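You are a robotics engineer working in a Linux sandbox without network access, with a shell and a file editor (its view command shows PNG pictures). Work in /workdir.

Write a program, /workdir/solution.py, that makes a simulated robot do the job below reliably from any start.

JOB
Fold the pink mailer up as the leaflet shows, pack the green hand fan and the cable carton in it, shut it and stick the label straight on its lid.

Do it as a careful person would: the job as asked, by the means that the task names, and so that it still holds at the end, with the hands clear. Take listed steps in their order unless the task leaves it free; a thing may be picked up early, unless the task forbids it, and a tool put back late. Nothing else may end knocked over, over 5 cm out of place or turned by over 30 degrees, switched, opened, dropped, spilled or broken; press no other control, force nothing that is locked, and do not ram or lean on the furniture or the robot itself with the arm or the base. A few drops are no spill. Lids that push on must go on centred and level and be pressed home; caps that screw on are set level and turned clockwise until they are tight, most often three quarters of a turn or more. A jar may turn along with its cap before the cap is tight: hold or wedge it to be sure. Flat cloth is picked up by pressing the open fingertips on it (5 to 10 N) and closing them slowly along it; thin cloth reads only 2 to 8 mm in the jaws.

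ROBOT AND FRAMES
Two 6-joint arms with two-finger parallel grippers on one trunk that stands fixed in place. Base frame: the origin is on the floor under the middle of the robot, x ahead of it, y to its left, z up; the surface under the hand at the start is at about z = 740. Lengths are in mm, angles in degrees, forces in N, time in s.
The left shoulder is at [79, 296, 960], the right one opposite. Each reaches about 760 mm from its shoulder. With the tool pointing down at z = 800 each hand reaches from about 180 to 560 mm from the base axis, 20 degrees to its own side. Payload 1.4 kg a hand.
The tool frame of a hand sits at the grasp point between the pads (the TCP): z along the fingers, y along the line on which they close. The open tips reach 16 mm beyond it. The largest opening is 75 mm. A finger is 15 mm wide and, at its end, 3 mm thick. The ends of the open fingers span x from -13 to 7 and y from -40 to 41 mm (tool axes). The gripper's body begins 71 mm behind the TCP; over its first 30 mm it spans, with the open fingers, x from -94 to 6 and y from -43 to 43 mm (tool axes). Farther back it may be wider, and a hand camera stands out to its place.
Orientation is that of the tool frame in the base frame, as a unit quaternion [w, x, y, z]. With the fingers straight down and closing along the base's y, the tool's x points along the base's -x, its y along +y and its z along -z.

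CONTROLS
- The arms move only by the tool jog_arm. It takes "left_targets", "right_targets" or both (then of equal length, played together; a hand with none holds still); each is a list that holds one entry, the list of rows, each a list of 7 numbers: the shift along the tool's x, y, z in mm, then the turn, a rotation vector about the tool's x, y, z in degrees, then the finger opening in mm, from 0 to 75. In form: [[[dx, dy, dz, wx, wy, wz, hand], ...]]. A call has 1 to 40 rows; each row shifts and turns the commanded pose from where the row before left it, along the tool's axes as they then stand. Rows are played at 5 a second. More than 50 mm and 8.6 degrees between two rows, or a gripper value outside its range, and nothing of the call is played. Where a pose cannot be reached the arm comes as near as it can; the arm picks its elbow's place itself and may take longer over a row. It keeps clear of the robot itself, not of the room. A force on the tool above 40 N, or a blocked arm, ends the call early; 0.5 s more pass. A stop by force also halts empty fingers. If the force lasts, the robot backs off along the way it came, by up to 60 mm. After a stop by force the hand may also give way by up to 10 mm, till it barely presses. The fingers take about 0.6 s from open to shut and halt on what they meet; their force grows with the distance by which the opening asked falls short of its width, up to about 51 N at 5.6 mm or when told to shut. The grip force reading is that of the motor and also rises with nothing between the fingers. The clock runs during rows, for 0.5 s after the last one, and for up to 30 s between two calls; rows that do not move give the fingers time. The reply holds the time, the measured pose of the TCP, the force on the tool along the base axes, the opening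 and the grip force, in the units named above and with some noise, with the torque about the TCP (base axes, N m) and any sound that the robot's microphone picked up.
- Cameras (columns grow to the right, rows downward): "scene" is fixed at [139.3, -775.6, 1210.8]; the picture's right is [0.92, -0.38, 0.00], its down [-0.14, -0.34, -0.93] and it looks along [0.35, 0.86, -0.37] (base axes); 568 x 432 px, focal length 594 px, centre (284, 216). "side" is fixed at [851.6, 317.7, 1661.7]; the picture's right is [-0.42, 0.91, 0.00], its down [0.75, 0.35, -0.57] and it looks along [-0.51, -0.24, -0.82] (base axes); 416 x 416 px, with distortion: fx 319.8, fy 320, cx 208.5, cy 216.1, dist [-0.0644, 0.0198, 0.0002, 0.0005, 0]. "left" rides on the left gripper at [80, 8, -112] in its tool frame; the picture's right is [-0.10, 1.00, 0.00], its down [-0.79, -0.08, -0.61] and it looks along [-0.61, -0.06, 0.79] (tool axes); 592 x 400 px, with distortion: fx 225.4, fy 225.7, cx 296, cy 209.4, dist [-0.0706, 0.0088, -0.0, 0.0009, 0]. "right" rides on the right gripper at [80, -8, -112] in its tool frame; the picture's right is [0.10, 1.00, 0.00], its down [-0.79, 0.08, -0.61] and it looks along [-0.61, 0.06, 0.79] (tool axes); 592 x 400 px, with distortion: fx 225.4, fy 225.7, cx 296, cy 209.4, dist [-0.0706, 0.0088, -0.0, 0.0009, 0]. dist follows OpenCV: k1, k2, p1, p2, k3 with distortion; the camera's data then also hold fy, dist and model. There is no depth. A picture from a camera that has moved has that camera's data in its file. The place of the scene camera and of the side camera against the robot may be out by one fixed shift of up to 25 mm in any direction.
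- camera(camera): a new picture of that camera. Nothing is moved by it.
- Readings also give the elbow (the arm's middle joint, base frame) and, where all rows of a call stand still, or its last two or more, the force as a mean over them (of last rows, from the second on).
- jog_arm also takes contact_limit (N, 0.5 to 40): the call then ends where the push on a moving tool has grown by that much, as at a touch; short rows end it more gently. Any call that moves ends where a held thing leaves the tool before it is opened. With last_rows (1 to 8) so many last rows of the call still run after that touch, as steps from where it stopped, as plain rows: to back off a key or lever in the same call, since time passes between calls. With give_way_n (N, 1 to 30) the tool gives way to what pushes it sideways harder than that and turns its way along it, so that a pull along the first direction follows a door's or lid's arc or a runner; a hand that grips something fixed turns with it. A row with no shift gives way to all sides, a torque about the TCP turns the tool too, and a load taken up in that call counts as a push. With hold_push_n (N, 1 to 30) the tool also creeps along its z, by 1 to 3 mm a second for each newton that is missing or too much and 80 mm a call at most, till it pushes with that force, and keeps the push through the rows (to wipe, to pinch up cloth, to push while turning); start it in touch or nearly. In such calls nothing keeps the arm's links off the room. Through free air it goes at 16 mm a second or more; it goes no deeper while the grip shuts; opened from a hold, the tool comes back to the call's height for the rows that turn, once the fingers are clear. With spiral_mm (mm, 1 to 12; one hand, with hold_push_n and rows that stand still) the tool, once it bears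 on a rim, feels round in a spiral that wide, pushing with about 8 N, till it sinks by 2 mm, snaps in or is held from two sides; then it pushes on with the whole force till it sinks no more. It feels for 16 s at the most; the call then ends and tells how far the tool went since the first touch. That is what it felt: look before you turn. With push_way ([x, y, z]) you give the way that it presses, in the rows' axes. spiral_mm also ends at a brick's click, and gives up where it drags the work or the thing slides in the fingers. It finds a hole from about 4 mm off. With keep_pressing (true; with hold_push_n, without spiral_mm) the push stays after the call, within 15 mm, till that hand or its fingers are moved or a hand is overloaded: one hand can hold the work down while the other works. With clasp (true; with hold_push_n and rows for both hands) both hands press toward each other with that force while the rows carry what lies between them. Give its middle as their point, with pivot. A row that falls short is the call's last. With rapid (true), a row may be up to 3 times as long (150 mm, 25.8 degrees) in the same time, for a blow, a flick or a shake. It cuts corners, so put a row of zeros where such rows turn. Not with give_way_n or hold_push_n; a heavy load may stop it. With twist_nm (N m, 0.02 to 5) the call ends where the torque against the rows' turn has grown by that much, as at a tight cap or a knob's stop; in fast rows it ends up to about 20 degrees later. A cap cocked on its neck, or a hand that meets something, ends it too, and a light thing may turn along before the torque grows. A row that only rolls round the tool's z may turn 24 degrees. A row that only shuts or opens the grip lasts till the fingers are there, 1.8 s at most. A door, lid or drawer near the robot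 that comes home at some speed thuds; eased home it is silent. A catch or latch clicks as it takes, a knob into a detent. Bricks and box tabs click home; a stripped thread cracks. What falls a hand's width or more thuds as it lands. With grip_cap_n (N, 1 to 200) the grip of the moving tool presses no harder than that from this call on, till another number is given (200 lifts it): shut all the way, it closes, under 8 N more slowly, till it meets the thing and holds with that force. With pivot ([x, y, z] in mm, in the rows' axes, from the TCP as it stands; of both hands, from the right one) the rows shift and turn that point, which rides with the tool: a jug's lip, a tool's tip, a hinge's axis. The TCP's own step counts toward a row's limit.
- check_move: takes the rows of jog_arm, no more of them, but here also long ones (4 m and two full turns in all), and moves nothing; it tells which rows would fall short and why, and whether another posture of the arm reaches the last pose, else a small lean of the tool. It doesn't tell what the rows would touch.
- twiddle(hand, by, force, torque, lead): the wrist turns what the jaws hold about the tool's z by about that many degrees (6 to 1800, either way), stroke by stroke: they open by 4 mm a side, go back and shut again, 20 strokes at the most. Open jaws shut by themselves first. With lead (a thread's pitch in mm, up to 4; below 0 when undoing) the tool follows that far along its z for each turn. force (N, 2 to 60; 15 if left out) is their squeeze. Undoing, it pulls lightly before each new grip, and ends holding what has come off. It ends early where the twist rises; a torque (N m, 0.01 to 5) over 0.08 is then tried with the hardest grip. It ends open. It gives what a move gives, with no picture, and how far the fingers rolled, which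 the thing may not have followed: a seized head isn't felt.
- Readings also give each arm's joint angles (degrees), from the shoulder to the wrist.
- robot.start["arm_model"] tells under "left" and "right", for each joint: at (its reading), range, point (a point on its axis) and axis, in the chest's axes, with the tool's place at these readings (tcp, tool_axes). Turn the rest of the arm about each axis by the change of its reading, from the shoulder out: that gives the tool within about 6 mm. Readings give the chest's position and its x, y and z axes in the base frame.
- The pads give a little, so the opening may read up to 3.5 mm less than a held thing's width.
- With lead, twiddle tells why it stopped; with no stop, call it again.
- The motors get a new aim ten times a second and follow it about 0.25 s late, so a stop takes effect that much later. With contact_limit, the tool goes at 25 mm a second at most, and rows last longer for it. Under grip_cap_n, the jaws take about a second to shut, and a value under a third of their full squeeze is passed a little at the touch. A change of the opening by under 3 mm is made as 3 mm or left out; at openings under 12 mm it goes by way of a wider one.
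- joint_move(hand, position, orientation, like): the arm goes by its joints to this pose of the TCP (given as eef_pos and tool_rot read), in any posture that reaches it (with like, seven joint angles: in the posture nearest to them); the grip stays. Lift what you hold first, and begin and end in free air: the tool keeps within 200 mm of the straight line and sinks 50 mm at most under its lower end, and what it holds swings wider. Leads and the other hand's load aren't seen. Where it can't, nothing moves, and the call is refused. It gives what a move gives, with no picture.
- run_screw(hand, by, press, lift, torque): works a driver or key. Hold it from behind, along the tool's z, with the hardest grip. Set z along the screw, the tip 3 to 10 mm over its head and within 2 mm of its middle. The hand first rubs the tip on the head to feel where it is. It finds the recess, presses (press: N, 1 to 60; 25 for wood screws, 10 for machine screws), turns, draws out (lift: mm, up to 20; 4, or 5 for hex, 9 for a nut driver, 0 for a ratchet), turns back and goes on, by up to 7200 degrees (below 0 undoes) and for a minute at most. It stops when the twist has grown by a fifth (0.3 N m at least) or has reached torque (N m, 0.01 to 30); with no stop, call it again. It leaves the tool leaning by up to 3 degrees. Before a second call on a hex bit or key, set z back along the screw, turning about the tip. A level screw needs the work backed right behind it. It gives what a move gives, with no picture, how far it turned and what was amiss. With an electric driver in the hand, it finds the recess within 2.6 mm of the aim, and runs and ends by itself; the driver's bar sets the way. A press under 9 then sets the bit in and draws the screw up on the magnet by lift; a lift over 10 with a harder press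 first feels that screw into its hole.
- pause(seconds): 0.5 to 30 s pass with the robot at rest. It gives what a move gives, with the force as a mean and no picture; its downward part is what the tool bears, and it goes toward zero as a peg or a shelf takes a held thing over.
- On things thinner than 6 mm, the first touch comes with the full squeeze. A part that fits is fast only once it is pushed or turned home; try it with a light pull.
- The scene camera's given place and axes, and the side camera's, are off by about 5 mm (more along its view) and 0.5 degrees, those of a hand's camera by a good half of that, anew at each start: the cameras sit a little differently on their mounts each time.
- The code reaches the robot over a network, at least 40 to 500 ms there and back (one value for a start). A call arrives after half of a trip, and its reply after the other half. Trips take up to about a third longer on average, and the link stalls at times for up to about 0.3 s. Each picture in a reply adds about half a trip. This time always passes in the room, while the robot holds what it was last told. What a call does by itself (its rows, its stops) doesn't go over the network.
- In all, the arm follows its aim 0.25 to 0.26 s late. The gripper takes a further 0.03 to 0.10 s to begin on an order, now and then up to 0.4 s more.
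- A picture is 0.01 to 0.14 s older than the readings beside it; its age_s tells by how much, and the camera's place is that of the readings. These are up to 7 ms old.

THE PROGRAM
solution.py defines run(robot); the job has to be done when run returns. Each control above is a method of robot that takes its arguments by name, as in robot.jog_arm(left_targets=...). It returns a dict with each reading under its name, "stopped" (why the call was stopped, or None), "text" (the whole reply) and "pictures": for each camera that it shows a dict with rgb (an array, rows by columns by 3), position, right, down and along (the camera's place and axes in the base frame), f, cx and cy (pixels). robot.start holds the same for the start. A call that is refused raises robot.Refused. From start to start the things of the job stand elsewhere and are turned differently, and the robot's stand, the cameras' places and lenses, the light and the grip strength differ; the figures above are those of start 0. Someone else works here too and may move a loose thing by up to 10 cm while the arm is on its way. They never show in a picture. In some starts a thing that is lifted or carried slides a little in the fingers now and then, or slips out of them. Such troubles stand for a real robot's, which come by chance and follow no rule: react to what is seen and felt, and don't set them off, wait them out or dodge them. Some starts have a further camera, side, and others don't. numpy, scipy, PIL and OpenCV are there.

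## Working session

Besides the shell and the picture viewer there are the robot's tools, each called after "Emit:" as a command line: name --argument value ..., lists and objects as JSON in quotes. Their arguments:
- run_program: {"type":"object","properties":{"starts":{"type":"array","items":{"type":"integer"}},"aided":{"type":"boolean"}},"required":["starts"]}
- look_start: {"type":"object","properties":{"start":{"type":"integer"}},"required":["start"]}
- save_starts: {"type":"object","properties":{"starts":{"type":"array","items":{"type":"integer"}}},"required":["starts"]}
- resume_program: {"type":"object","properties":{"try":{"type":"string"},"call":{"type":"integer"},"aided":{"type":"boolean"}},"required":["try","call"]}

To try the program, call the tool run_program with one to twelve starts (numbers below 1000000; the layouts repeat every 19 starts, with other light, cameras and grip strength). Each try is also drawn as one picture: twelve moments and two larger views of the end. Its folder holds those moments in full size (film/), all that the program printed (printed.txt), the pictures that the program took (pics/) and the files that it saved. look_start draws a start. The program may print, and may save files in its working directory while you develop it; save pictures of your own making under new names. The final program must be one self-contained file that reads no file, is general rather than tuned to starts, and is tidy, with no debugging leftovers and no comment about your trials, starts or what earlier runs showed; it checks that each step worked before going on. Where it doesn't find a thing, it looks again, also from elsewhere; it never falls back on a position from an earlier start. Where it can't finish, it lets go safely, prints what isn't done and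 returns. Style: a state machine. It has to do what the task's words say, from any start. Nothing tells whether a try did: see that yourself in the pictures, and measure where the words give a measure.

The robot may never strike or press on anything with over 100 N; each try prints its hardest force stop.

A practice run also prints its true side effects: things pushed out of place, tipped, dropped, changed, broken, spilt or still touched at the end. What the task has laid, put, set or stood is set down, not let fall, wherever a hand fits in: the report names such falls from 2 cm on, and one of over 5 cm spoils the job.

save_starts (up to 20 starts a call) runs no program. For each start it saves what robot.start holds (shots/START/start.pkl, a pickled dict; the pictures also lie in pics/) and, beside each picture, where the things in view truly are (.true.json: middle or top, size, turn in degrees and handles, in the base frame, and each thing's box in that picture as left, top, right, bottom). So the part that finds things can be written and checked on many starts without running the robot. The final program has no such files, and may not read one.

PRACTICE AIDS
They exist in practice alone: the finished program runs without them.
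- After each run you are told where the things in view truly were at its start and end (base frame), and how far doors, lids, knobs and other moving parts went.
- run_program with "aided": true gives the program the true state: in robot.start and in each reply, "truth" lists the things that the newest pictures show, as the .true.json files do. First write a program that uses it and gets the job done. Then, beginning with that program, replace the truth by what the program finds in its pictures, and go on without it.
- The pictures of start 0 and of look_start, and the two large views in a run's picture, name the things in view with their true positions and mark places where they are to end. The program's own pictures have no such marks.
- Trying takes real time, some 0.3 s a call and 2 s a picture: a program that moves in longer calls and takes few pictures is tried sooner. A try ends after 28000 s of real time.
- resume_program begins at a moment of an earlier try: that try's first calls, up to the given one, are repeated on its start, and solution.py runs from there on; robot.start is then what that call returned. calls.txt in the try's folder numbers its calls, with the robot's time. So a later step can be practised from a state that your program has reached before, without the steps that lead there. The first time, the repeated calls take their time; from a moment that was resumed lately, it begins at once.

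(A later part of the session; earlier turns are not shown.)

```bash
cd /workdir; wc -l p/*.py; cat p/j_job.py p/k_run.py
```

```text
   235 p/a_geo.py
    76 p/b_mailer.py
   154 p/c0_see.py
   295 p/c1_track.py
   127 p/d_plan.py
   126 p/e_arms.py
   197 p/f_ways.py
    75 p/g_goods.py
    73 p/h_label.py
   223 p/i_bench.py
   683 p/j_job.py
    37 p/k_run.py
   147 p/x_dev.py
     2 p/y_exp.py
  2450 total

# ---------------------------------------------------------------- the job

class Job(Bench):
    """Each state is a method that does one step, checks it and returns the name of the next state."""

    def __init__(self, robot):
        super().__init__(robot)
        self.table = np.zeros(GRID.shape[:2], bool)
        self.stations = {}
        self.carried = None
        self.pinch = None

    # ------------------------------------------------------------ getting ready

    def survey(self):
        """Look over the table, and learn the errors of the arms and the cameras from the blank's outline."""
        tracker, views = self.tracker, [self.view(name) for name in self.fixed]
        self.feeder, self.things = None, {}
        for w in [LOOKOUTS[0], *CLOSE_LOOKS, LOOKOUTS[1]]:
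            for hand in sorted(HANDS, key=lambda h: -SIDE[h] * self.arms.reading(h)[1, 3]):
                self.arms.travel(hand, sided(hand, w), self.surroundings())
                views.append(self.view(hand))
        views += [self.view(name) for name in self.fixed]
        votes = tracker.from_above(views, lambda v: v.evidence('mailer'), CARD)
        place, share = match_shape(votes, [p.outline for p in PANELS.values()], np.arange(-60, 61, 4), 30)
        tracker.place(place, 30)
        agreeing, due = sum(tracker.update(view, tracker.search([view], 0)) for view in views)
        if share < .8 or agreeing < .6 * due:
            raise Trouble('the mailer is not to be seen')
        things = {name: self.locate(name, views) for name in GOODS}
        self.feeder, self.things = self.locate('label', views), things
        self.plan_work(views)
        return 'clear_table'

    def plan_work(self, views):
        """Map the table and choose where the mailer is to lie: near the robot while the back wall is folded, so that
        the lid is in reach; far enough on the table for the front wall to be held down; farther out for the rest."""
        bare = self.tracker.from_above(views, lambda v: v.table, 0) > .2
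        covered = self.footprint([apply(self.box, shape) for shape in PANEL_SHAPES]
                                 + [apply(T, hull) for name, T in self.things.items() for hull in GOODS[name].looks])
        edge = GRID[np.argmax((bare & (norm(GRID - (500, 0)) < 560)).sum(1) > 40), 0, 0]
        self.table = (cv2.morphologyEx(bare | covered, cv2.MORPH_CLOSE, np.ones((13, 13))) > 0) & (GRID[..., 0] > edge)
        early = [at_edge((-30, 280), 180), HOLD_FLAP]
        self.stations = {'near': self.station(320, early), 'front': self.station(np.clip(edge + 110, 320, 395), early),
                         'far': self.station(371, RIGHT_SIDE_WAYS)}
        print('edge', edge, [T[:2, 3] for T in self.stations.values()])  # dev

    def station(self, x, ways):
        """A pose of the mailer at x, so far to the left that the label's feeder leaves the right hand room for these ways."""
        for y in range(10, 131, 10):
            T = on_table(x, y, 0)
            balls = [arm_balls('right', ik('right', T @ w.mirrored().pose), w.grip) for w in ways]
            balls.append((apply(T, EDGE_POINTS)[None], np.zeros(len(EDGE_POINTS))))
            if min(clearances(*b, feeder_blocks(self.feeder)).min() for b in balls) > 14:
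                break
        return T

    @staticmethod
    def footprint(shapes):
        covered = np.zeros(GRID.shape[:2], np.uint8)
        for shape in shapes:
            cv2.fillPoly(covered, [cv2.convexHull(np.int32(cells_of(shape)[:, ::-1]))], 1)
        return covered

    def work_area(self):
        """The cells of the table that the mailer and the left hand will pass over."""
        stations = list(self.stations.values())
        path = [blend(self.box, stations[0], t) for t in np.linspace(0, 1, 6)]
        area = self.footprint([apply(T, shape) for T in stations + path for shape in PANEL_SHAPES])
        for w in [w.moved(T) for T in stations for w in LOW_WAYS] + [LOW_WAYS[-1].moved(T) for T in path]:
            for *centre, radius in np.vstack([FINGER_BALLS + [0, w.grip / 2, 0, 0], TOOL_BALLS]):
                centre = apply(w.pose, centre)
                if centre[2] - radius < TABLE + 45:
                    cv2.circle(area, cells_of(centre)[::-1].tolist(), int(radius / CELL) + 1, 1, -1)
        return area > 0

    @staticmethod
    def room(name, places, taken):
        """How far a thing is from the taken cells, in each of some places."""
        free = cv2.distanceTransform(np.uint8(~taken), cv2.DIST_L2, 3) * CELL
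        rim = np.vstack([dense(hull[::2, :2], 0) for hull in GOODS[name].looks])
        return np.array([free[tuple(cells_of(apply(T, rim)).T)].min() for T in places])

    def graspable(self, name, grasp, T, blocks=()):
        w = grasp.moved(T)
        return self.ease('left', [w, w.moved(shift(z=60))], [*self.surroundings(name), *blocks]) > 4

    def packing_pose(self, name, T):
        """The thing's frame, turned if it has two like ends, in which it can be taken as it has to be for packing."""
        goods = GOODS[name]
        frames = [T @ pose(rot('z', turn)) for turn in goods.turns]
        box = [Block(b.pose, b.half + 8) for b in mailer_blocks(self.stations['far'], OPEN_BOX)]
        return next((T for T in frames if self.graspable(name, goods.grasp(180, goods.lean), T, box)), None)

    def clear_table(self):
        """Move the goods out of the way of the folding, to where they can be taken for packing."""
        area = self.work_area()
        self.things.update({name: self.locate(name) for name in GOODS if name not in self.things})
        for name in sorted(GOODS, key=lambda name: norm(self.things[name][:3, 3] - shoulder('left'))):
            T = self.things[name]
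            if self.room(name, [T], area)[0] < 10 or self.packing_pose(name, T) is None:
                self.park(name, area)
        return 'lift_wing'

    def park(self, name, area):
        goods = GOODS[name]
        options = [goods.grasp(camera, tilt, sideways) for sideways in (0, 8, -8, 15, -15) for tilt in (0, 20, 35) for camera in (180, 0)]
        for _ in range(3):
            T = self.things[name]
            grasps = [grasp for grasp in options if self.graspable(name, grasp, T)]
            if grasps:
                break
            self.pull(name)
        others = self.footprint([apply(T, hull) for other, T in self.things.items() if other != name for hull in GOODS[other].looks])
        places = [on_table(x, y, yaw) for x in range(230, 620, 20) for y in range(100, 640, 20) for yaw in range(0, 360, 30)]
        room = self.room(name, places, area | ~self.table | (cv2.dilate(others, np.ones((7, 7))) > 0))
        merit = np.minimum(room, 36) - [.03 * distance(T, place) for place in places]
        for i in np.argsort(-merit):
            if room[i] > 0 and self.packing_pose(name, places[i]) is not None:
                for grasp in grasps:
                    if self.graspable(name, grasp, places[i]):
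                        print('park', name, places[i][:2, 3], round(yaw_of(places[i])), room[i])  # dev
                        self.pick(name, grasp)
                        self.set_down(places[i])
                        self.sight(name)
                        return
        raise Trouble(f'there is no place to park the {name}')

    # ------------------------------------------------------------ handling the goods

    def sight(self, name):
        """Measure a thing against the left hand; raises Trouble if it is no longer where it was."""
        before, view = self.things[name], self.view('left')
        self.things[name], share = fit_goods(self.tracker, [view], name, before)
        print('sight', name, round(share, 2), (inv(before) @ self.things[name])[:2, 3])  # dev
        if share < .35 or distance(before, self.things[name]) > 22:
            self.things[name] = self.locate(name)
            raise Trouble(f'the {name} has moved')

    def pull(self, name):
        """Draw a thing nearer with the shut fingers hooked over its far side."""
        goods = GOODS[name]

        def hook(beyond, z, tilt):
            spot = apply(self.things[name], (goods.spot[0] / 2, 0, 0))
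            azimuth = azimuth_of(spot - shoulder('left'))
            across = abs(sind(azimuth - yaw_of(self.things[name])))
            out = rot('z', azimuth) @ [goods.width / 2 / max(across, .5) + beyond, 0, z]
            return way(spot + out, lean(azimuth + 180, tilt, azimuth + 90))

        low = goods.looks[-1][:, 2].max() - 11
        tilt = next((t for t in range(25, 62, 3) if joint_margin(ik('left', hook(22, low - 4, t).pose)) > 3), 60)
        self.arms.travel('left', hook(16, low + 45, tilt), self.obstacles())
        self.sight(name)
        end = hook(-135, 6, max(tilt - 25, 10))
        self.arms.follow({'left': [hook(19, low + 15, tilt), hook(19, low, tilt), hook(-25, 7, tilt), end, hook(-105, 70, tilt - 15)]}, 8)
        self.things[name] = self.locate(name)

    def pick(self, name, grasp):
        goods, arms = GOODS[name], self.arms
        arms.travel('left', grasp.moved(shift(z=60) @ self.things[name]), self.obstacles())
        self.sight(name)
        w = grasp.moved(self.things[name])
        arms.follow({'left': [w.moved(shift(z=35)), w] + [w.gripping(0)] * 7}, 10, grip_cap_n=35)
        if abs(arms.width('left') - goods.width + 1) > 5:
            raise Trouble(f'the fingers have missed the {name}')
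        self.carried = name, grasp, self.things.pop(name)
        balls = goods.balls()
        arms.load['left'] = np.c_[apply(inv(grasp.pose), balls[:, :3]), balls[:, 3]]
        arms.follow({'left': [w.gripping(0).moved(shift(z=45))]})

    def carry(self, T, height):
        self.arms.travel('left', self.carried[1].gripping(0).moved(shift(z=height) @ T), self.obstacles(), 30)

    def put(self, T, height):
        """Set the thing down from above its place, allowing for how far it has slid in the fingers."""
        (name, grasp, _), arms = self.carried, self.arms
        held = arms.where('left') @ inv(grasp.pose)
        seen, _ = fit_goods(self.tracker, [self.view('left')], name, held)
        slid = (inv(held) @ seen)[0, 3]
        print('held', name, round(_, 2), (inv(held) @ seen)[:2, 3], round(yaw_of(inv(held) @ seen)))  # dev
        w = grasp.gripping(0).moved(T @ shift(x=-slid * (GOODS[name].doubt < abs(slid) < 30)))
        arms.follow({'left': [w.moved(shift(z=z)) for z in (height, 15, 0, 0)]}, 10)
        self.carried, arms.load['left'] = None, NO_LOAD
        free = w.gripping(GOODS[name].width + 9)
        arms.follow({'left': [free] * 4 + [free.moved(shift(z=height + 15))]}, 10, grip_cap_n=200)

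    def set_down(self, T):
        name = self.carried[0]
        self.carry(T, 45)
        self.put(T, 45)
        self.things[name] = T

    # ------------------------------------------------------------ front wall and back wall

    def edge_height(self, hand, edge):
        T = panel_poses(EYE, self.tracker.angles())[f'{hand} {edge.panel}']
        return apply(T, (edge.spot[0], edge.spot[1] * SIDE[hand], 0))[2]

    def lift_edge(self, hand, edge, expected):
        """Press a pad against a cut edge and carry the panel up by it, till the fold has taken a set."""
        for aside in (0, 0, -6, 12):
            rest = self.edge_height(hand, edge)
            if rest > edge.enough:
                return
            edge = edge._replace(spot=(edge.spot[0] + aside, edge.spot[1]), enough=.9 * edge.enough)
            rest *= rest > 4
            depth = min(rest, 9)
            push = edge.push * (1 - depth / 20)
            self.approach(hand, Way(shift(z=28) @ edge.way(rest, 0, 10, depth).pose, 50))
            self.do(hand, [Way(shift(z=12) @ edge.way(rest, 0, 8, depth).pose, 50), edge.way(rest, 0, 5, depth),
                           edge.way(rest, push, 0, depth)], 8)
            self.expected = expected
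            for rise in (3, 9):
                self.do(hand, [edge.way(rest + rise, push, 0, depth)], 3)
            self.do(hand, [edge.way(rise, push * np.interp(rise, [35, 80], [1, .45]), 0, depth)
                           for rise in np.arange(rest + 11, edge.top + 1, 4)], 8)
            back = [edge.way(.5 * edge.top, .4 * push, 0, depth), Way(edge.way(.35 * edge.top, 0, 14, depth).pose, 50)]
            self.do(hand, back + [back[-1].moved(shift(z=30))])
            self.check(hand)
        if self.edge_height(hand, edge) <= edge.enough:
            raise Trouble(f'the {hand} {edge.panel} will not come up')

    def lift_wing(self):
        """Bend a wing up, as a handle for the lid."""
        self.bring(self.stations['near'])
        self.hold('right', HOLD_LID)
        self.lift_edge('left', WING_EDGE, {'left wing': 22})
        return 'raise_front_wall'

    def swing_lid(self, wall, top, rest):
        """Take the wing between the pads and swing the lid up about the front wall's fold or the back wall's, and part way back."""
        swivel = np.clip((self.box[0, 3] - 330) / 5, 0, 14)

        def swung(angle):
            return wing_pinch(**{wall: angle}, swivel=swivel)

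        pinch = swung(0)
        self.approach('left', under_wing(186, 25, swivel))
        self.do('left', [under_wing(Y, z, swivel) for Y, z in ((180, 5), (140, 5), (128, 20))], 10)
        self.do('left', [Way(pinch.pose @ shift(y=1.5 - grip / 2), grip) for grip in (30, 20, 10)] + [pinch] * 8, grip_cap_n=9)
        if self.arms.width('left') < 1:
            raise Trouble('the fingers have missed the wing')
        self.expected = {wall: rest, 'left wing': 22}
        self.do('left', map(swung, np.linspace(0, top, 7)))
        self.do('left', map(swung, np.linspace(top, .4 * top, 5)))

    def release_wing(self):
        last = Way(inv(self.box) @ self.tracker.true_pose('left', self.arms.aim['left']))
        wide = Way(last.pose @ shift(y=15), 40)
        self.do('left', [last.gripping(40), wide, wide, wide.backed(45), wide.backed(45).moved(shift(y=45))], grip_cap_n=200)

    def raise_front_wall(self):
        if self.angle('front') < 15:
            self.bring(self.stations['front'])
            self.hold('right', HOLD_FRONT)
            self.swing_lid('front', 68, 22)
            self.release_wing()
            self.let_go('right')
            self.check('left')
            self.require('front', 15)
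        return 'raise_back_wall'

    def raise_back_wall(self):
        """The right hand changes its place while the left still bears the lid, whose weight could tip the blank over."""
        if self.angle('back') < 20:
            self.bring(self.stations['near'])
            self.hold('right', HOLD_BASE)
            self.swing_lid('back', 86, 31)
            for hinge, angle in (('back', 34), ('left wing', 45)):
< truncated lines 288-438 >
        if self.angle('left wing') > 10:
            raise Trouble('the left wing is still bent')
        return 'fold_left_ears'

    def fold_left_ears(self):
        self.hold('right', HOLD_WALL)
        self.fold_ears('left')
        return 'roll_left_side'

    def roll_left_side(self):
        if self.ears_open('left'):
            return 'fold_left_ears'
        self.hold('right', HOLD_WALL)
        self.roll_side('left')
        return 'pack'

    # ------------------------------------------------------------ packing and shutting

    def in_box(self, name):
        """Whether the thing shows through the box's opening."""
        self.goto('left', OVER_BOX)
        view = self.view('left')
        self.look('left', [view])
        camera, goods = self.tracker.camera(view), GOODS[name]
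        opening = silhouette(view.pic, [apply(inv(camera) @ self.box, dense(oblong(-56, 56, 102), 70))])
        shown = view.contents(name, opening > 0).sum() / goods.mask(view.pic, camera, self.box @ goods.packed).sum()
        print('in box', name, round(shown, 2))  # dev
        return shown > .42

    def pack(self):
        self.step_aside('right', 'left')
        for name, goods in GOODS.items():
            if name not in self.things:
                if self.in_box(name):
                    continue
                self.things[name] = self.locate(name)
            if self.packing_pose(name, self.things[name]) is None:
                self.park(name, self.footprint([apply(self.box, shape * 1.1) for shape in PANEL_SHAPES[:4]]) > 0)
            self.things[name] = self.packing_pose(name, self.things[name])
            self.pick(name, goods.grasp(180, goods.lean))
            self.carry(self.box @ goods.packed, 95)
            self.look('left')
            self.put(self.box @ goods.packed, 95)
            if not self.in_box(name):
                raise Trouble(f'the {name} is not in the box')
        return 'fold_wings'

    def fold_wings(self):
        for hand in ('right', 'left'):
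            wing = f'{hand} wing'
            if self.angle(wing) < 84:
                self.step_aside(OTHER[hand], hand)
                self.hold(OTHER[hand], HOLD_CORNER)
                start = behind_wing(self.angle(wing) - 14)
                self.approach(hand, start.moved(shift(3, 28, 5)))
                self.expected = {wing: 93, 'lid': -3}
                self.do(hand, [start] + [behind_wing(a, np.interp(a, [5, 60, 120, 176], [1.5, 4, 4, 2])) for a in np.linspace(5, 176, 14)]
                        + [behind_wing(176, 2)] * 3)
                if self.lag(hand) > 22:
                    self.expected[wing] = 45
                self.do(hand, [*map(behind_wing, (160, 140, 120, 105, 90, 75, 62)), behind_wing(62).backed(40)])
                self.let_go(OTHER[hand])
                self.check(hand)
                self.require(wing, 84)
        self.step_aside('left')
        return 'bend_tuck'

    def bend_tuck(self):
        if self.angle('tuck') < 30:
            self.hold('right', HOLD_RIM)
            self.approach('left', tuck_pinch(0, 40).moved(shift(y=100)))
            self.do('left', [tuck_pinch(0, 40)] + [tuck_pinch(0)] * 7, grip_cap_n=20)
            if self.arms.width('left') < 1:
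                raise Trouble('the fingers have missed the tuck')
            wide = tuck_pinch(40, 36)
            self.expected = {'tuck': 40, 'lid': 0}
            self.do('left', [*map(tuck_pinch, np.linspace(0, 80, 7))])
            self.do('left', [tuck_pinch(60), tuck_pinch(40), wide, wide, wide.backed(50)], grip_cap_n=200)
            self.check('left')
            self.require('tuck', 30)
        return 'shut_lid'

    def shut_lid(self):
        """Bend the tuck under, carry the lid down till the tuck is behind the front wall, and press it home."""
        self.hold('right', HOLD_RIM)
        self.goto('left', TUCK_OVER[0].moved(shift(x=6, z=10)))
        self.expected = {'lid': 90, 'tuck': 89}
        self.do('left', TUCK_OVER + toward(TUCK_OVER[-1], LID_DOWN[0], 8), 8)
        lead = self.steer('left', LID_DOWN + LID_DOWN[-1:])
        self.do('left', toward(LID_DOWN[-1].moved(shift(*lead)), LID_HOME[0], 7), 8)
        self.do('left', LID_HOME[1:], 8)
        self.do('left', [on_lid(90, 24, 0), on_lid(90, 24, 0).moved(shift(x=-5, z=60))], 8)
        self.check('left')
        self.require('lid', 76)
        self.tracker.lock({'back': 90, 'lid': 90, 'tuck': 89, 'left wing': 92, 'right wing': 92})
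        return 'peel_label'

    # ------------------------------------------------------------ the label

    def choose_pinch(self):
        """A pinch that has room at the feeder and over the lid, and where the box has to lie for it."""
        def at_feeder(pinch):
            ways = [pinch.way(32).moved(shift(x=x)) for x in (-50, 0)] + [pinch.way(0, 20, 20), pinch.way(0, 0, 75)]
            room = self.ease('right', [w.moved(self.feeder) for w in ways], FURNITURE)
            return min(room, 9) - abs(pinch.swivel) / 20 - abs(pinch.tilt - 32) / 8 - (pinch.corner < 0)

        def over_lid(pinch, box):
            ways = [pinch.way().moved(box @ ON_LID @ shift(x, 0, z)) for x, z in ((0, 0), (0, 70), (-45, 35))]
            moved = distance(box, self.box) + 2 * abs(yaw_of(inv(box) @ self.box))
            return min(self.ease('right', ways, FURNITURE), 8) - 2 * (moved > 1) - moved / 60

        pinches = [Pinch(tilt, swivel, corner) for tilt in (32, 38, 26) for swivel in range(-36, 25, 6) for corner in (1, -1)]
        merits = {pinch: at_feeder(pinch) for pinch in pinches}
        far = self.stations['far']
        boxes = [self.box] + [far @ pose(rot('z', yaw), (x, y, 0)) for x in (0, 30) for y in (0, -40, -80) for yaw in (0, 12, 20)]
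        options = [(pinch, box) for pinch in pinches if merits[pinch] > max(merits.values()) - 8 for box in boxes]
        return max(options, key=lambda option: merits[option[0]] + over_lid(*option))

    def peel_label(self):
        """Take the label by a corner of its free end and roll that corner up, so that it peels off its backing."""
        arms = self.arms
        pinch, box = self.choose_pinch()
        print('grip', tuple(pinch), box[:2, 3], round(yaw_of(box)))  # dev
        self.bring(box)
        self.step_aside('right', 'left')
        self.look('right')
        arms.travel('right', pinch.way(32).moved(self.feeder @ shift(x=-50)), self.obstacles())
        view = self.view('right')
        label, agreeing = fit_label(view.pic, self.tracker.camera(view), self.feeder, 3)
        print('label', agreeing, (inv(self.feeder) @ label)[:3, 3], to_rotvec((inv(self.feeder) @ label)[:3, :3]))  # dev
        if agreeing < 35:
            self.feeder = self.locate('label')
            raise Trouble('the label has moved')
        self.feeder = label
        rolled = [pinch.way(0, *key).moved(label) for key in ((10, 0), (10, 0), (20, 3), (20, 3), (20, 20), (20, 20))]
        lifted = [pinch.way(0, *key).moved(label) for key in ((10, 50), (0, 75))]
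        arms.playable({'right': [(arms.aim_for('right', w), 0) for w in rolled + lifted]})
        arms.follow({'right': [pinch.way(32).moved(label @ shift(x=x)) for x in (-44, -30, 3)]}, 8)
        arms.follow({'right': [pinch.way(width).moved(label) for width in [22, 12] + [0] * 6]}, 8, grip_cap_n=200)
        arms.follow({'right': rolled}, 4, 3)
        arms.follow({'right': lifted}, 8, 3)
        self.pinch = pinch
        return 'lay_label'

    def shows_label(self, view, T, outline):
        part = silhouette(view.pic, [apply(inv(self.tracker.camera(view)) @ T, dense(outline, 0))])
        print('white', round(view.white[part > 0].mean(), 2))  # dev
        return view.white[part > 0].mean() > .25

    def label_in_hand(self, place, lookout):
        """Show the label to the left hand: how many points of its edges agree, and how it is off its place in the right hand."""
        arms, pinch = self.arms, self.pinch.way()
        arms.follow({'right': [pinch.moved(self.box @ ON_LID @ place)]}, 5)
        self.goto('left', lookout)
        view = self.view('left')
        self.look('left', [view])
        self.goto('left', AWAY)
        camera, held = self.tracker.camera(view), self.tracker.true_pose('right', arms.aim['right']) @ inv(pinch.pose)
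        seen, agreeing = fit_label(view.pic, camera, held @ HANGING, 4)
        print('label held', agreeing, (inv(held) @ seen)[:3, 3], to_rotvec((inv(held) @ seen)[:3, :3]))  # dev
        off = inv(held) @ seen @ inv(HANGING) if agreeing > 30 else EYE
        return agreeing * self.shows_label(view, held @ HANGING, LABEL_OUTLINE), pose(rot('z', yaw_of(off)), (*off[:2, 3], 0))

    def lay_label(self):
        """Hold the label over the lid, measure it there or, if the lid glares, farther in front, and lay it down straight."""
        if self.pinch is None:
            return 'peel_label'
        pinch = self.pinch.way()
        self.goto('left', AWAY)
        self.arms.travel('right', pinch.moved(shift(z=70) @ self.box @ ON_LID), self.obstacles(), 25)
        looks = [self.label_in_hand(shift(z=35), OVER_LID)]
        if 0 < looks[0][0] < 42:
            with suppress(Trouble):
                looks.append(self.label_in_hand(shift(-45, 0, 42), OVER_LID.moved(shift(30, 30, 20))))
            self.goto('left', AWAY)
        agreeing, off = max(looks, key=lambda look: look[0])
        if not agreeing:
            self.pinch = None
            raise Trouble('the label is not in the hand')
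        self.arms.follow({'right': [pinch.moved(self.box @ ON_LID @ shift(z=z) @ inv(off)) for z in (42, 35, 15, 6, 0, -4, -8, -8)]}, 5)
        return 'tack_label'

    def dab(self, spots):
        self.goto('left', on_label(*spots[0]).moved(shift(z=25)))
        self.do('left', [on_label(X, Y, force).moved(shift(z=z)) for X, Y in spots
                         for z, force in ((14, 0), (0, 0), (0, 7), (0, 7), (0, 0), (14, 0))], 10)

    def tack_label(self):
        """Press the label's far end on while its near end is still held, and its middle if the hands have room."""
        with suppress(Trouble):
            self.dab([(5, 0)])
        self.dab([(33, 0)])
        return 'release_label'

    def release_label(self):
        """Hold the box down, and draw the fingers slowly off the label's glue; a label that comes along is laid again."""
        arms, pinch, self.pinch = self.arms, self.pinch, None
        if pinch is None:
            return 'press_label'
        free = Way(self.tracker.true_pose('right', arms.aim['right']) @ shift(y=-4 * pinch.corner), 10)

        def drawn(back, up):
            return free.moved(shift(*self.box[:3, :3] @ (-back, 0, up)))

        resting = Way(HOLD_TOP.pose, HOLD_TOP.grip)
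        self.goto('left', resting.moved(shift(z=20)))
        self.do('left', [resting, HOLD_TOP], 10)
        arms.follow({'right': [drawn(0, 5)] * 4}, 5)
        arms.follow({'right': [drawn(15, 7), drawn(40, 13)]}, 1.2)
        self.do('left', [resting, resting.moved(shift(z=30)), resting.moved(shift(z=45)).gripping(70)], 10)
        stuck = self.shows_label(self.view('left'), self.box @ ON_LID, oblong(25, 43, 38))
        self.goto('left', AWAY)
        arms.follow({'right': [drawn(45, 40)] + [drawn(45, 40).gripping(0)] * 4}, 5)
        self.pinch = None if stuck else pinch
        return 'press_label' if stuck else 'lay_label'

    def press_label(self):
        self.step_aside('right')
        self.bring(self.stations['far'], 50)
        self.approach('left', OVER_LID)
        self.dab([(X, Y) for X in (33, 0, -33) for Y in (0, 33, -33)][1:])
        self.goto('left', OVER_LID)
        view = self.view('left')
        self.step_aside('left')
        self.look('left', [view])
        label, agreeing = fit_label(view.pic, self.tracker.camera(view), self.box @ ON_LID)
        off = inv(self.box @ ON_LID) @ label
        print('label on lid', agreeing, off[:3, 3], to_rotvec(off[:3, :3]))  # dev
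        if agreeing < 35 or abs(yaw_of(off)) > 6 or abs(off[0, 3]) > 13:
            raise Trouble('the label does not lie flat and straight')
        return 'done'

    # ------------------------------------------------------------ after trouble

    def recover(self):
        """Set down what is carried, free the hands, except one that holds the label, and look at the mailer anew."""
        arms, hands = self.arms, HANDS if self.pinch is None else ('left',)
        if self.carried and arms.width('left') > 10:
            self.set_down(self.carried[2])
        self.carried, arms.load['left'] = None, NO_LOAD
        for hand in sorted(hands, key=lambda h: self.holding[h] is not None):
            if self.holding[hand] is None:
                free = Way(arms.where(hand), min(75, arms.width(hand) + 14) if arms.width(hand) > 1 else 0)
                back = [w for w in (free.backed(40), free.backed(40).moved(shift(z=40))) if joint_margin(ik(hand, w.pose)) > 3]
                with suppress(Trouble):
                    arms.follow({hand: [free] * 3 + back}, grip_cap_n=200)
            self.let_go(hand)
        if self.feeder is not None:
            for hand in hands * 2:
                with suppress(Trouble):
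                    self.goto(hand, ASIDE if self.pinch is None else AWAY)
            self.find_mailer(self.views('left'), 160)
            if self.expected:
                self.check('left')

    def give_up(self):
        """Let go of the label too, and take the hands clear."""
        if self.pinch is not None:
            self.pinch = None
            self.arms.follow({'right': [Way(self.arms.where('right'), 10)] * 3})
            self.recover()


STATES = ('survey', 'clear_table', 'lift_wing', 'raise_front_wall', 'raise_back_wall', 'crease_back_wall', 'crease_front_wall',
          'fold_right_ears', 'straighten_front_wall', 'straighten_back_wall', 'roll_right_side', 'flatten_wing', 'fold_left_ears',
          'roll_left_side', 'pack', 'fold_wings', 'bend_tuck', 'shut_lid', 'peel_label', 'lay_label', 'tack_label',
          'release_label', 'press_label')
TRIES = 5


def attempt(job, step):
    """What a step of the job returns, or None after trouble."""
    try:
        return getattr(job, step)()
    except (Trouble, job.robot.Refused) as trouble:
        print(f'{step}: {trouble}')


def work(job, state):
    """Run the states; one that meets trouble is tried again. Returns the state at which the work has ended."""
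    tries = Counter()
    while state != 'done' and tries[state] < TRIES:
        tries[state] += 1
        following = attempt(job, state)
        if following is None:
            attempt(job, 'recover')
        state = following or state
    return state


def run(robot):
    job = Job(robot)
    state = work(job, STATES[0])
    if state == 'done':
        print('The mailer is folded, packed, shut and labelled.')
    else:
        attempt(job, 'give_up')
        print('Not done:', ', '.join(name.replace('_', ' ') for name in STATES[STATES.index(state):]))
```

```bash
cd /workdir; cat p/i_bench.py; for s in 211 227 220; do echo == $s; cat runs/115_start$s/printed.txt; done
```

```text
# ---------------------------------------------------------------- what all the steps share

def sided(hand, w):
    return w if hand == 'left' else w.mirrored()


class Bench:
    """The robot at its table: what it knows of the things there, and its common moves."""

    def __init__(self, robot):
        self.robot = robot
        self.tracker = Tracker(robot.start)
        self.arms = Arms(robot, self.tracker)
        self.fixed = [name for name in robot.start['pictures'] if name not in HANDS]
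        self.holding = dict.fromkeys(HANDS)
        self.things = {}
        self.feeder = None
        self.expected, self.otherwise = {}, []

    @property
    def box(self):
        return self.tracker.box()

    def angle(self, hinge):
        return self.tracker.angles()[hinge]

    def surroundings(self, but=None):
        feeder = [block(EYE, (150, -700, TABLE), (1000, 700, TABLE + 80))] if self.feeder is None else feeder_blocks(self.feeder)
        return FURNITURE + feeder + [b for name, T in self.things.items() if name != but for b in GOODS[name].blocks(T)]

    def obstacles(self):
        return self.surroundings() + mailer_blocks(self.box, self.tracker.angles())

    def ease(self, hand, ways, blocks):
        """The least room, in degrees to a joint's end or in mm to the blocks, along ways in the room."""
        Q = np.array([ik(hand, w.pose) for w in ways])
        room = joint_margin(Q - self.tracker.joint_offsets(hand)).min()
        if room < 0:
            return room - 100
        gaps = clearances(*arm_balls(hand, Q, max(w.grip for w in ways)), blocks)
        gaps[:, 0] += 20
        gaps[:, 1:len(FURNITURE)] -= 12
        return min(room, gaps.min())

    # ------------------------------------------------------------ looking

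    def view(self, name):
        return View(name, self.robot.camera(camera=name)['pictures'][name], self.arms.reply)

    def views(self, hand):
        """Pictures of the fixed cameras, of the other hand if it is free, and last of this one."""
        return [self.view(name) for name in self.fixed + [OTHER[hand]] * (self.holding[OTHER[hand]] is None) + [hand]]

    def agrees(self, views):
        agreeing, due = sum(self.tracker.update(view) for view in views)
        return agreeing > max(.6 * due, 20)

    def look(self, hand, views=None):
        """Measure the mailer against a hand; raises Trouble if it is no longer where it was."""
        before = self.box
        self.tracker.drift()
        if not self.agrees(views or [self.view(hand)]):
            self.find_mailer(views or self.views(hand), 120)
        if distance(before, self.box) > 16 or abs(yaw_of(inv(before) @ self.box)) > 8:
            raise Trouble('the mailer has moved')

    def find_mailer(self, views, reach):
        """Fit the mailer where it was, or where it covers the most pink if its edges agree better there."""
        tracker, moved = self.tracker, copy.deepcopy(self.tracker)
        moved.place(moved.search(views, reach), 8)
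        here, there = (sum(t.update(view) for view in views)[0] for t in (tracker, moved))
        print('  find', here, there, moved.x[Tracker.BOX] - tracker.x[Tracker.BOX])  # dev
        if there > 1.1 * here:
            tracker.x, tracker.P = moved.x, moved.P

    def check(self, hand):
        """Measure the folds that have been worked on: they may be anywhere up to their expected angles, or stand otherwise."""
        views, before = self.views(hand), self.tracker.angles()
        if self.otherwise:
            self.expected = self.tracker.choose(views, [self.expected, *self.otherwise, {h: before[h] for h in self.expected}])
            before = {**before, **self.expected}
        for hinge, angle in self.expected.items():
            self.tracker.expect(hinge, angle)
        trial = copy.deepcopy(self.tracker)
        trial.drift()
        for view in views:
            trial.update(view)
        for hinge, angle in self.expected.items():
            self.tracker.expect(hinge, trial.scan(views, hinge, min(before[hinge], angle) - 9, max(before[hinge], angle) + 16))
        self.look(hand, views)
        self.expected, self.otherwise = {}, []

    def require(self, hinge, least):
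        if self.angle(hinge) < least:
            self.expected = {hinge: self.angle(hinge)}
            raise Trouble(f'the {hinge} fold stands at {self.angle(hinge):.0f} degrees')

    def locate(self, name, views=()):
        """Find the label or one of the goods, from more and more places."""
        hand = 'right' if name == 'label' else 'left'
        views = list(views) or self.views(hand)
        for w in [None] + LOOKOUTS:
            if w:
                self.arms.travel(hand, sided(hand, w), self.obstacles())
                views = views[-3:] + [self.view(hand)]
            found = find_label(self.tracker, views) if name == 'label' else find_goods(self.tracker, views, name)
            if found is not None:
                return found
        raise Trouble(f'the {name} is not to be seen')

    # ------------------------------------------------------------ moving about the mailer

    def placed(self, hand, w):
        """A way of the left hand in the mailer's frame, as it is for this hand in the room."""
        return sided(hand, w).moved(self.box)

    def goto(self, hand, w):
        self.arms.travel(hand, self.placed(hand, w), self.obstacles())

    def approach(self, hand, w):
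        self.goto(hand, w)
        self.look(hand)

    def do(self, hand, ways, step=12., **options):
        self.arms.follow({hand: [self.placed(hand, w) for w in ways]}, step, **options)

    def steer(self, hand, ways):
        """Go through ways one by one, each led by as much as the loaded arm has lagged before."""
        lead = np.zeros(3)
        for w in ways:
            w = self.placed(hand, w)
            self.arms.follow({hand: [w.moved(shift(*lead))]}, 8)
            lag = apply(w.pose, TIP) - apply(self.arms.where(hand), TIP)
            lead = np.clip(lead + .7 * lag, -25, 25)
        return lead

    def lag(self, hand):
        """How far the fingertips have stayed behind their command."""
        return norm(apply(self.arms.aim[hand], TIP) - apply(self.arms.reading(hand), TIP))

    def hold(self, hand, w):
        """Press the mailer down; a way with open fingers first shuts them on a wall."""
        if self.holding[hand] is w:
            return
        self.let_go(hand)
        self.approach(hand, Way(shift(z=62 if w.grip else 25) @ w.pose, w.grip))
        self.holding[hand] = w
        if w.grip:
            self.do(hand, [Way(shift(z=50) @ w.pose, w.grip), Way(w.pose, w.grip)] + [Way(w.pose)] * 7 + [w.gripping(0)], 10, grip_cap_n=30)
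            if self.arms.width(hand) < 1:
                raise Trouble(f'the {hand} hand has missed the wall')
        else:
            self.do(hand, [Way(shift(z=-1) @ w.pose), w], 10)

    def let_go(self, hand):
        held, self.holding[hand] = self.holding[hand], None
        if held is not None:
            here = Way(self.arms.where(hand))
            wide = here.gripping(max(held.grip - 4, 0))
            ways = [here, wide, wide, wide, wide.moved(shift(z=65))] if held.grip else [here, here.moved(shift(z=30))]
            self.arms.follow({hand: ways}, grip_cap_n=200)

    def step_aside(self, *hands):
        for hand in hands:
            self.let_go(hand)
        for hand in hands:
            self.goto(hand, ASIDE)

    def bring(self, goal, slack=9.):
        """Have the mailer lie at this pose."""
        for _ in range(4):
            off = inv(goal) @ self.box
            if max(abs(off[0, 3]), abs(off[1, 3]) / 2, 2 * abs(yaw_of(off))) < slack:
                return
            self.drag(goal)
        raise Trouble('the mailer will not slide into place')

    def edge_spots(self, hand):
        """Where a fingertip can press sideways against the mailer."""
        if f'{hand} outer' in self.tracker.locked:
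            return [(0, 115), (30, 115), (-30, 115)]
        poses = panel_poses(EYE, self.tracker.angles())
        return [(X, Y) for panel, spots in EDGE_SPOTS.items() for X, Y in spots
                if apply(poses[f'{hand} {panel}'], (X, Y * SIDE[hand], 0))[2] < 7]

    def drag(self, goal):
        """Slide the mailer toward a pose, clamped between two fingertips that face each other."""
        def best(hand, spot):
            options = [sided(hand, at_edge(spot, camera, 3.5)) for camera in (180, 205, 230, 255, 155)]
            path = [blend(self.box, goal, t) for t in np.linspace(0, 1, 5)]
            return max(((min(15, self.ease(hand, [w.moved(T) for T in path], self.surroundings())), w) for w in options),
                       key=lambda option: option[0])

        pairs = [(best('left', a), best('right', b)) for a in self.edge_spots('left') for b in self.edge_spots('right') if a[0] == b[0]]
        print('ease', [[round(e) for e, _ in p] for p in pairs])  # dev
        if not pairs:
            raise Trouble('the mailer offers no edges to slide it by')
        fingers = {h: w for h, (_, w) in zip(HANDS, max(pairs, key=lambda pair: min(pair[0][0], pair[1][0])))}

        def off(hand, out, up):
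            return Way(self.box @ shift(0, out * SIDE[hand], up) @ fingers[hand].pose)

        for hand in HANDS:
            self.let_go(hand)
        for hand in HANDS:
            self.arms.travel(hand, off(hand, 10, 30), self.obstacles())
            self.look(hand)
        path = [blend(self.box, goal, t) for t in np.linspace(0, 1, 7)]
        self.arms.follow({h: [off(h, 9, 8), off(h, 8, -3), w.moved(path[0])] for h, w in fingers.items()}, 8)
        self.arms.follow({h: [w.moved(T) for T in path] for h, w in fingers.items()}, 12)
        self.tracker.place((*goal[:2, 3], yaw_of(goal)), 7)
        lead = dict.fromkeys(HANDS, np.zeros(3))
        for _ in range(4):
            lags = [(goal @ w.pose - self.arms.where(h))[:2, 3] for h, w in fingers.items()]
            lags = [np.array([lag[0], np.mean(lags, 0)[1], 0]) for lag in lags]
            if max(map(norm, lags)) < 4:
                break
            lead = {h: lead[h] + lag for h, lag in zip(HANDS, lags)}
            self.arms.follow({h: [w.moved(shift(*lead[h]) @ goal)] for h, w in fingers.items()}, 6)
        here = {h: Way(self.arms.where(h)) for h in HANDS}
        self.arms.follow({h: [w.moved(shift(0, 8 * SIDE[h], up)) for up in (0, 35)] for h, w in here.items()})
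        self.find_mailer(self.views('left'), 40)
== 211
Traceback (most recent call last):
  File "solution.py", line 2279, in run
    state = work(job, STATES[0])
  File "solution.py", line 2270, in work
    following = attempt(job, state)
  File "solution.py", line 2260, in attempt
    return getattr(job, step)()
           ~~~~~~~~~~~~~~~~~~^^
  File "solution.py", line 2031, in pack
    self.pick(name, goods.grasp(180, goods.lean))
    ~~~~~~~~~^^^^^^^^^^^^^^^^^^^^^^^^^^^^^^^^^^^^
  File "solution.py", line 1734, in pick
    arms.travel('left', grasp.moved(shift(z=60) @ self.things[name]), self.obstacles())
                                    ~~~~~~~~~~~~^~~~~~~~~~~~~~~~~~~
ValueError: matmul: Input operand 1 does not have enough dimensions (has 0, gufunc core with signature (n?,k),(k,m?)->(n?,m?) requires 1)
== 227
fold_wings: the right wing fold stands at 45 degrees
lay_label: the label is not in the hand
lay_label: the label is not in the hand
lay_label: the label is not in the hand
Not done: lay label, tack label, release label, press label
== 220
clear_table: the carton has moved
The mailer is folded, packed, shut and labelled.
```

```bash
cd /workdir; ls runs/115_start227/pics | tr '\n' ' '; echo; tail -130 runs/115_start227/calls.txt | cut -c1-220
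```

```text
000_left.json 000_left.png 000_right.json 000_right.png 000_scene.json 000_scene.png 000_side.json 000_side.png 001_scene.json 001_scene.png 002_side.json 002_side.png 005_left.json 005_left.png 009_right.json 009_right.png 012_left.json 012_left.png 016_right.json 016_right.png 019_left.json 019_left.png 023_right.json 023_right.png 027_right.json 027_right.png 031_left.json 031_left.png 034_right.json 034_right.png 038_left.json 038_left.png 039_scene.json 039_scene.png 040_side.json 040_side.png 044_left.json 044_left.png 054_left.json 054_left.png 060_left.json 060_left.png 064_left.json 064_left.png 073_left.json 073_left.png 079_left.json 079_left.png 082_left.json 082_left.png 086_right.json 086_right.png 097_scene.json 097_scene.png 098_side.json 098_side.png 099_right.json 099_right.png 100_left.json 100_left.png 104_right.json 104_right.png 110_left.json 110_left.png 123_scene.json 123_scene.png 124_side.json 124_side.png 125_left.json 125_left.png 128_left.json 128_left.png 141_scene.json 141_scene.png 142_side.json 142_side.png 143_left.json 143_left.png 149_right.json 149_right.png 154_left.json 154_left.png 170_scene.json 170_scene.png 171_side.json 171_side.png 172_right.json 172_right.png 173_left.json 173_left.png 176_right.json 176_right.png 182_left.json 182_left.png 196_right.json 196_right.png 202_scene.json 202_scene.png 203_side.json 203_side.png 204_left.json 204_left.png 207_left.json 207_left.png 208_scene.json 208_scene.png 209_side.json 209_side.png 210_left.json 210_left.png 222_scene.json 222_scene.png 223_side.json 223_side.png 224_left.json 224_left.png 229_left.json 229_left.png 232_right.json 232_right.png 242_scene.json 242_scene.png 243_side.json 243_side.png 244_right.json 244_right.png 245_left.json 245_left.png 248_right.json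 248_right.png 254_left.json 254_left.png 263_scene.json 263_scene.png 264_side.json 264_side.png 265_left.json 265_left.png 272_left.json 272_left.png 278_right.json 278_right.png 283_scene.json 283_scene.png 284_side.json 284_side.png 285_right.json 285_right.png 288_right.json 288_right.png 293_scene.json 293_scene.png 294_side.json 294_side.png 295_right.json 295_right.png 298_right.json 298_right.png 301_scene.json 301_scene.png 302_side.json 302_side.png 303_right.json 303_right.png 306_right.json 306_right.png 311_scene.json 311_scene.png 312_side.json 312_side.png 313_right.json 313_right.png 316_right.json 316_right.png 327_scene.json 327_scene.png 328_side.json 328_side.png 329_right.json 329_right.png 332_right.json 332_right.png 352_right.json 352_right.png 360_left.json 360_left.png 363_scene.json 363_scene.png 364_side.json 364_side.png 365_left.json 365_left.png 368_left.json 368_left.png 373_scene.json 373_scene.png 374_side.json 374_side.png 375_left.json 375_left.png 378_left.json 378_left.png 383_scene.json 383_scene.png 384_side.json 384_side.png 385_left.json 385_left.png 388_left.json 388_left.png 399_scene.json 399_scene.png 400_side.json 400_side.png 401_left.json 401_left.png 404_left.json 404_left.png 415_scene.json 415_scene.png 416_side.json 416_side.png 417_left.json 417_left.png 420_left.json 420_left.png 446_left.json 446_left.png 456_left.json 456_left.png 457_scene.json 457_scene.png 458_side.json 458_side.png 459_right.json 459_right.png 460_left.json 460_left.png 461_left.json 461_left.png 468_left.json 468_left.png 471_left.json 471_left.png 479_left.json 479_left.png 480_left.json 480_left.png 487_left.json 487_left.png 494_left.json 494_left.png 500_right.json 500_right.png 507_scene.json 507_scene.png 508_side.json 508_side.png 509_left.json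 509_left.png 510_right.json 510_right.png 523_scene.json 523_scene.png 524_side.json 524_side.png 525_right.json 525_right.png 526_left.json 526_left.png 527_scene.json 527_scene.png 528_side.json 528_side.png 529_right.json 529_right.png 530_left.json 530_left.png 537_left.json 537_left.png 542_right.json 542_right.png 549_scene.json 549_scene.png 550_side.json 550_side.png 551_left.json 551_left.png 552_right.json 552_right.png 559_right.json 559_right.png 564_left.json 564_left.png 572_scene.json 572_scene.png 573_side.json 573_side.png 574_right.json 574_right.png 575_left.json 575_left.png 580_right.json 580_right.png 585_left.json 585_left.png 592_scene.json 592_scene.png 593_side.json 593_side.png 594_left.json 594_left.png 623_scene.json 623_scene.png 624_side.json 624_side.png 625_left.json 625_left.png 632_right.json 632_right.png 635_right.json 635_right.png 653_left.json 653_left.png 669_scene.json 669_scene.png 670_side.json 670_side.png 671_right.json 671_right.png 672_left.json 672_left.png 677_right.json 677_right.png 680_right.json 680_right.png 698_left.json 698_left.png 714_scene.json 714_scene.png 715_side.json 715_side.png 716_right.json 716_right.png 717_left.json 717_left.png 722_right.json 722_right.png 725_right.json 725_right.png 743_left.json 743_left.png 759_scene.json 759_scene.png 760_side.json 760_side.png 761_right.json 761_right.png 762_left.json 762_left.png 
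586 910.7 s check_move
587 915.5 s jog_arm
588 915.7 s camera
589 916.5 s check_move
590 920.9 s jog_arm
591 921.1 s camera
592 921.9 s check_move
593 922.1 s check_move
594 925.5 s jog_arm
595 925.7 s check_move
596 928.1 s jog_arm
597 928.3 s check_move
598 932.3 s jog_arm
599 932.5 s check_move
600 934.9 s jog_arm
601 935.2 s check_move
602 937.5 s jog_arm
603 937.8 s check_move
604 942.5 s jog_arm
605 942.8 s check_move
606 944.9 s jog_arm
607 945.2 s check_move
608 948.0 s jog_arm
609 948.2 s camera
610 948.8 s check_move
611 951.5 s jog_arm
612 952.2 s check_move
613 954.1 s jog_arm
614 954.4 s check_move
615 956.9 s jog_arm
616 957.2 s check_move
617 959.5 s jog_arm
618 959.8 s check_move
619 964.4 s jog_arm
620 964.6 s check_move
621 966.0 s jog_arm
622 966.2 s check_move
623 967.6 s jog_arm
624 967.8 s camera
625 968.2 s camera
626 968.6 s camera
627 969.0 s camera
628 971.3 s check_move
629 972.7 s jog_arm
630 973.0 s check_move
631 974.3 s jog_arm
632 974.6 s camera
633 975.4 s check_move
634 980.1 s jog_arm
635 980.4 s camera
636 981.4 s check_move
637 981.7 s check_move
638 984.8 s jog_arm
639 985.1 s check_move
640 987.4 s jog_arm
641 987.7 s check_move
642 991.6 s jog_arm
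643 991.9 s check_move
644 994.2 s jog_arm
645 994.5 s check_move
646 996.9 s jog_arm
647 997.1 s check_move
648 1001.9 s jog_arm
649 1002.1 s check_move
650 1004.3 s jog_arm
651 1004.6 s check_move
652 1007.3 s jog_arm
653 1007.6 s camera
654 1008.1 s check_move
655 1010.9 s jog_arm
656 1011.5 s check_move
657 1013.4 s jog_arm
658 1013.7 s check_move
659 1016.2 s jog_arm
660 1016.5 s check_move
661 1018.8 s jog_arm
662 1019.1 s check_move
663 1023.6 s jog_arm
664 1023.9 s check_move
665 1025.2 s jog_arm
666 1025.5 s check_move
667 1026.9 s jog_arm
668 1027.1 s camera
669 1027.5 s camera
670 1027.9 s camera
671 1028.3 s camera
672 1030.4 s check_move
673 1031.8 s jog_arm
674 1032.0 s check_move
675 1033.4 s jog_arm
676 1033.7 s camera
677 1034.5 s check_move
678 1038.8 s jog_arm
679 1039.0 s camera
680 1040.0 s check_move
681 1040.2 s check_move
682 1043.2 s jog_arm
683 1043.5 s check_move
684 1045.8 s jog_arm
685 1046.1 s check_move
686 1050.0 s jog_arm
687 1050.3 s check_move
688 1052.6 s jog_arm
689 1052.9 s check_move
690 1055.2 s jog_arm
691 1055.5 s check_move
692 1060.5 s jog_arm
693 1060.7 s check_move
694 1062.9 s jog_arm
695 1063.1 s check_move
696 1065.9 s jog_arm
697 1066.1 s camera
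698 1066.7 s check_move
699 1069.4 s jog_arm
700 1070.1 s check_move
701 1072.1 s jog_arm
702 1072.3 s check_move
703 1074.9 s jog_arm
704 1075.2 s check_move
705 1077.5 s jog_arm
706 1077.8 s check_move
707 1082.3 s jog_arm
708 1082.6 s check_move
709 1084.0 s jog_arm
710 1084.2 s check_move
711 1085.6 s jog_arm
712 1085.8 s camera
713 1086.2 s camera
714 1086.6 s camera
715 1087.0 s camera
```

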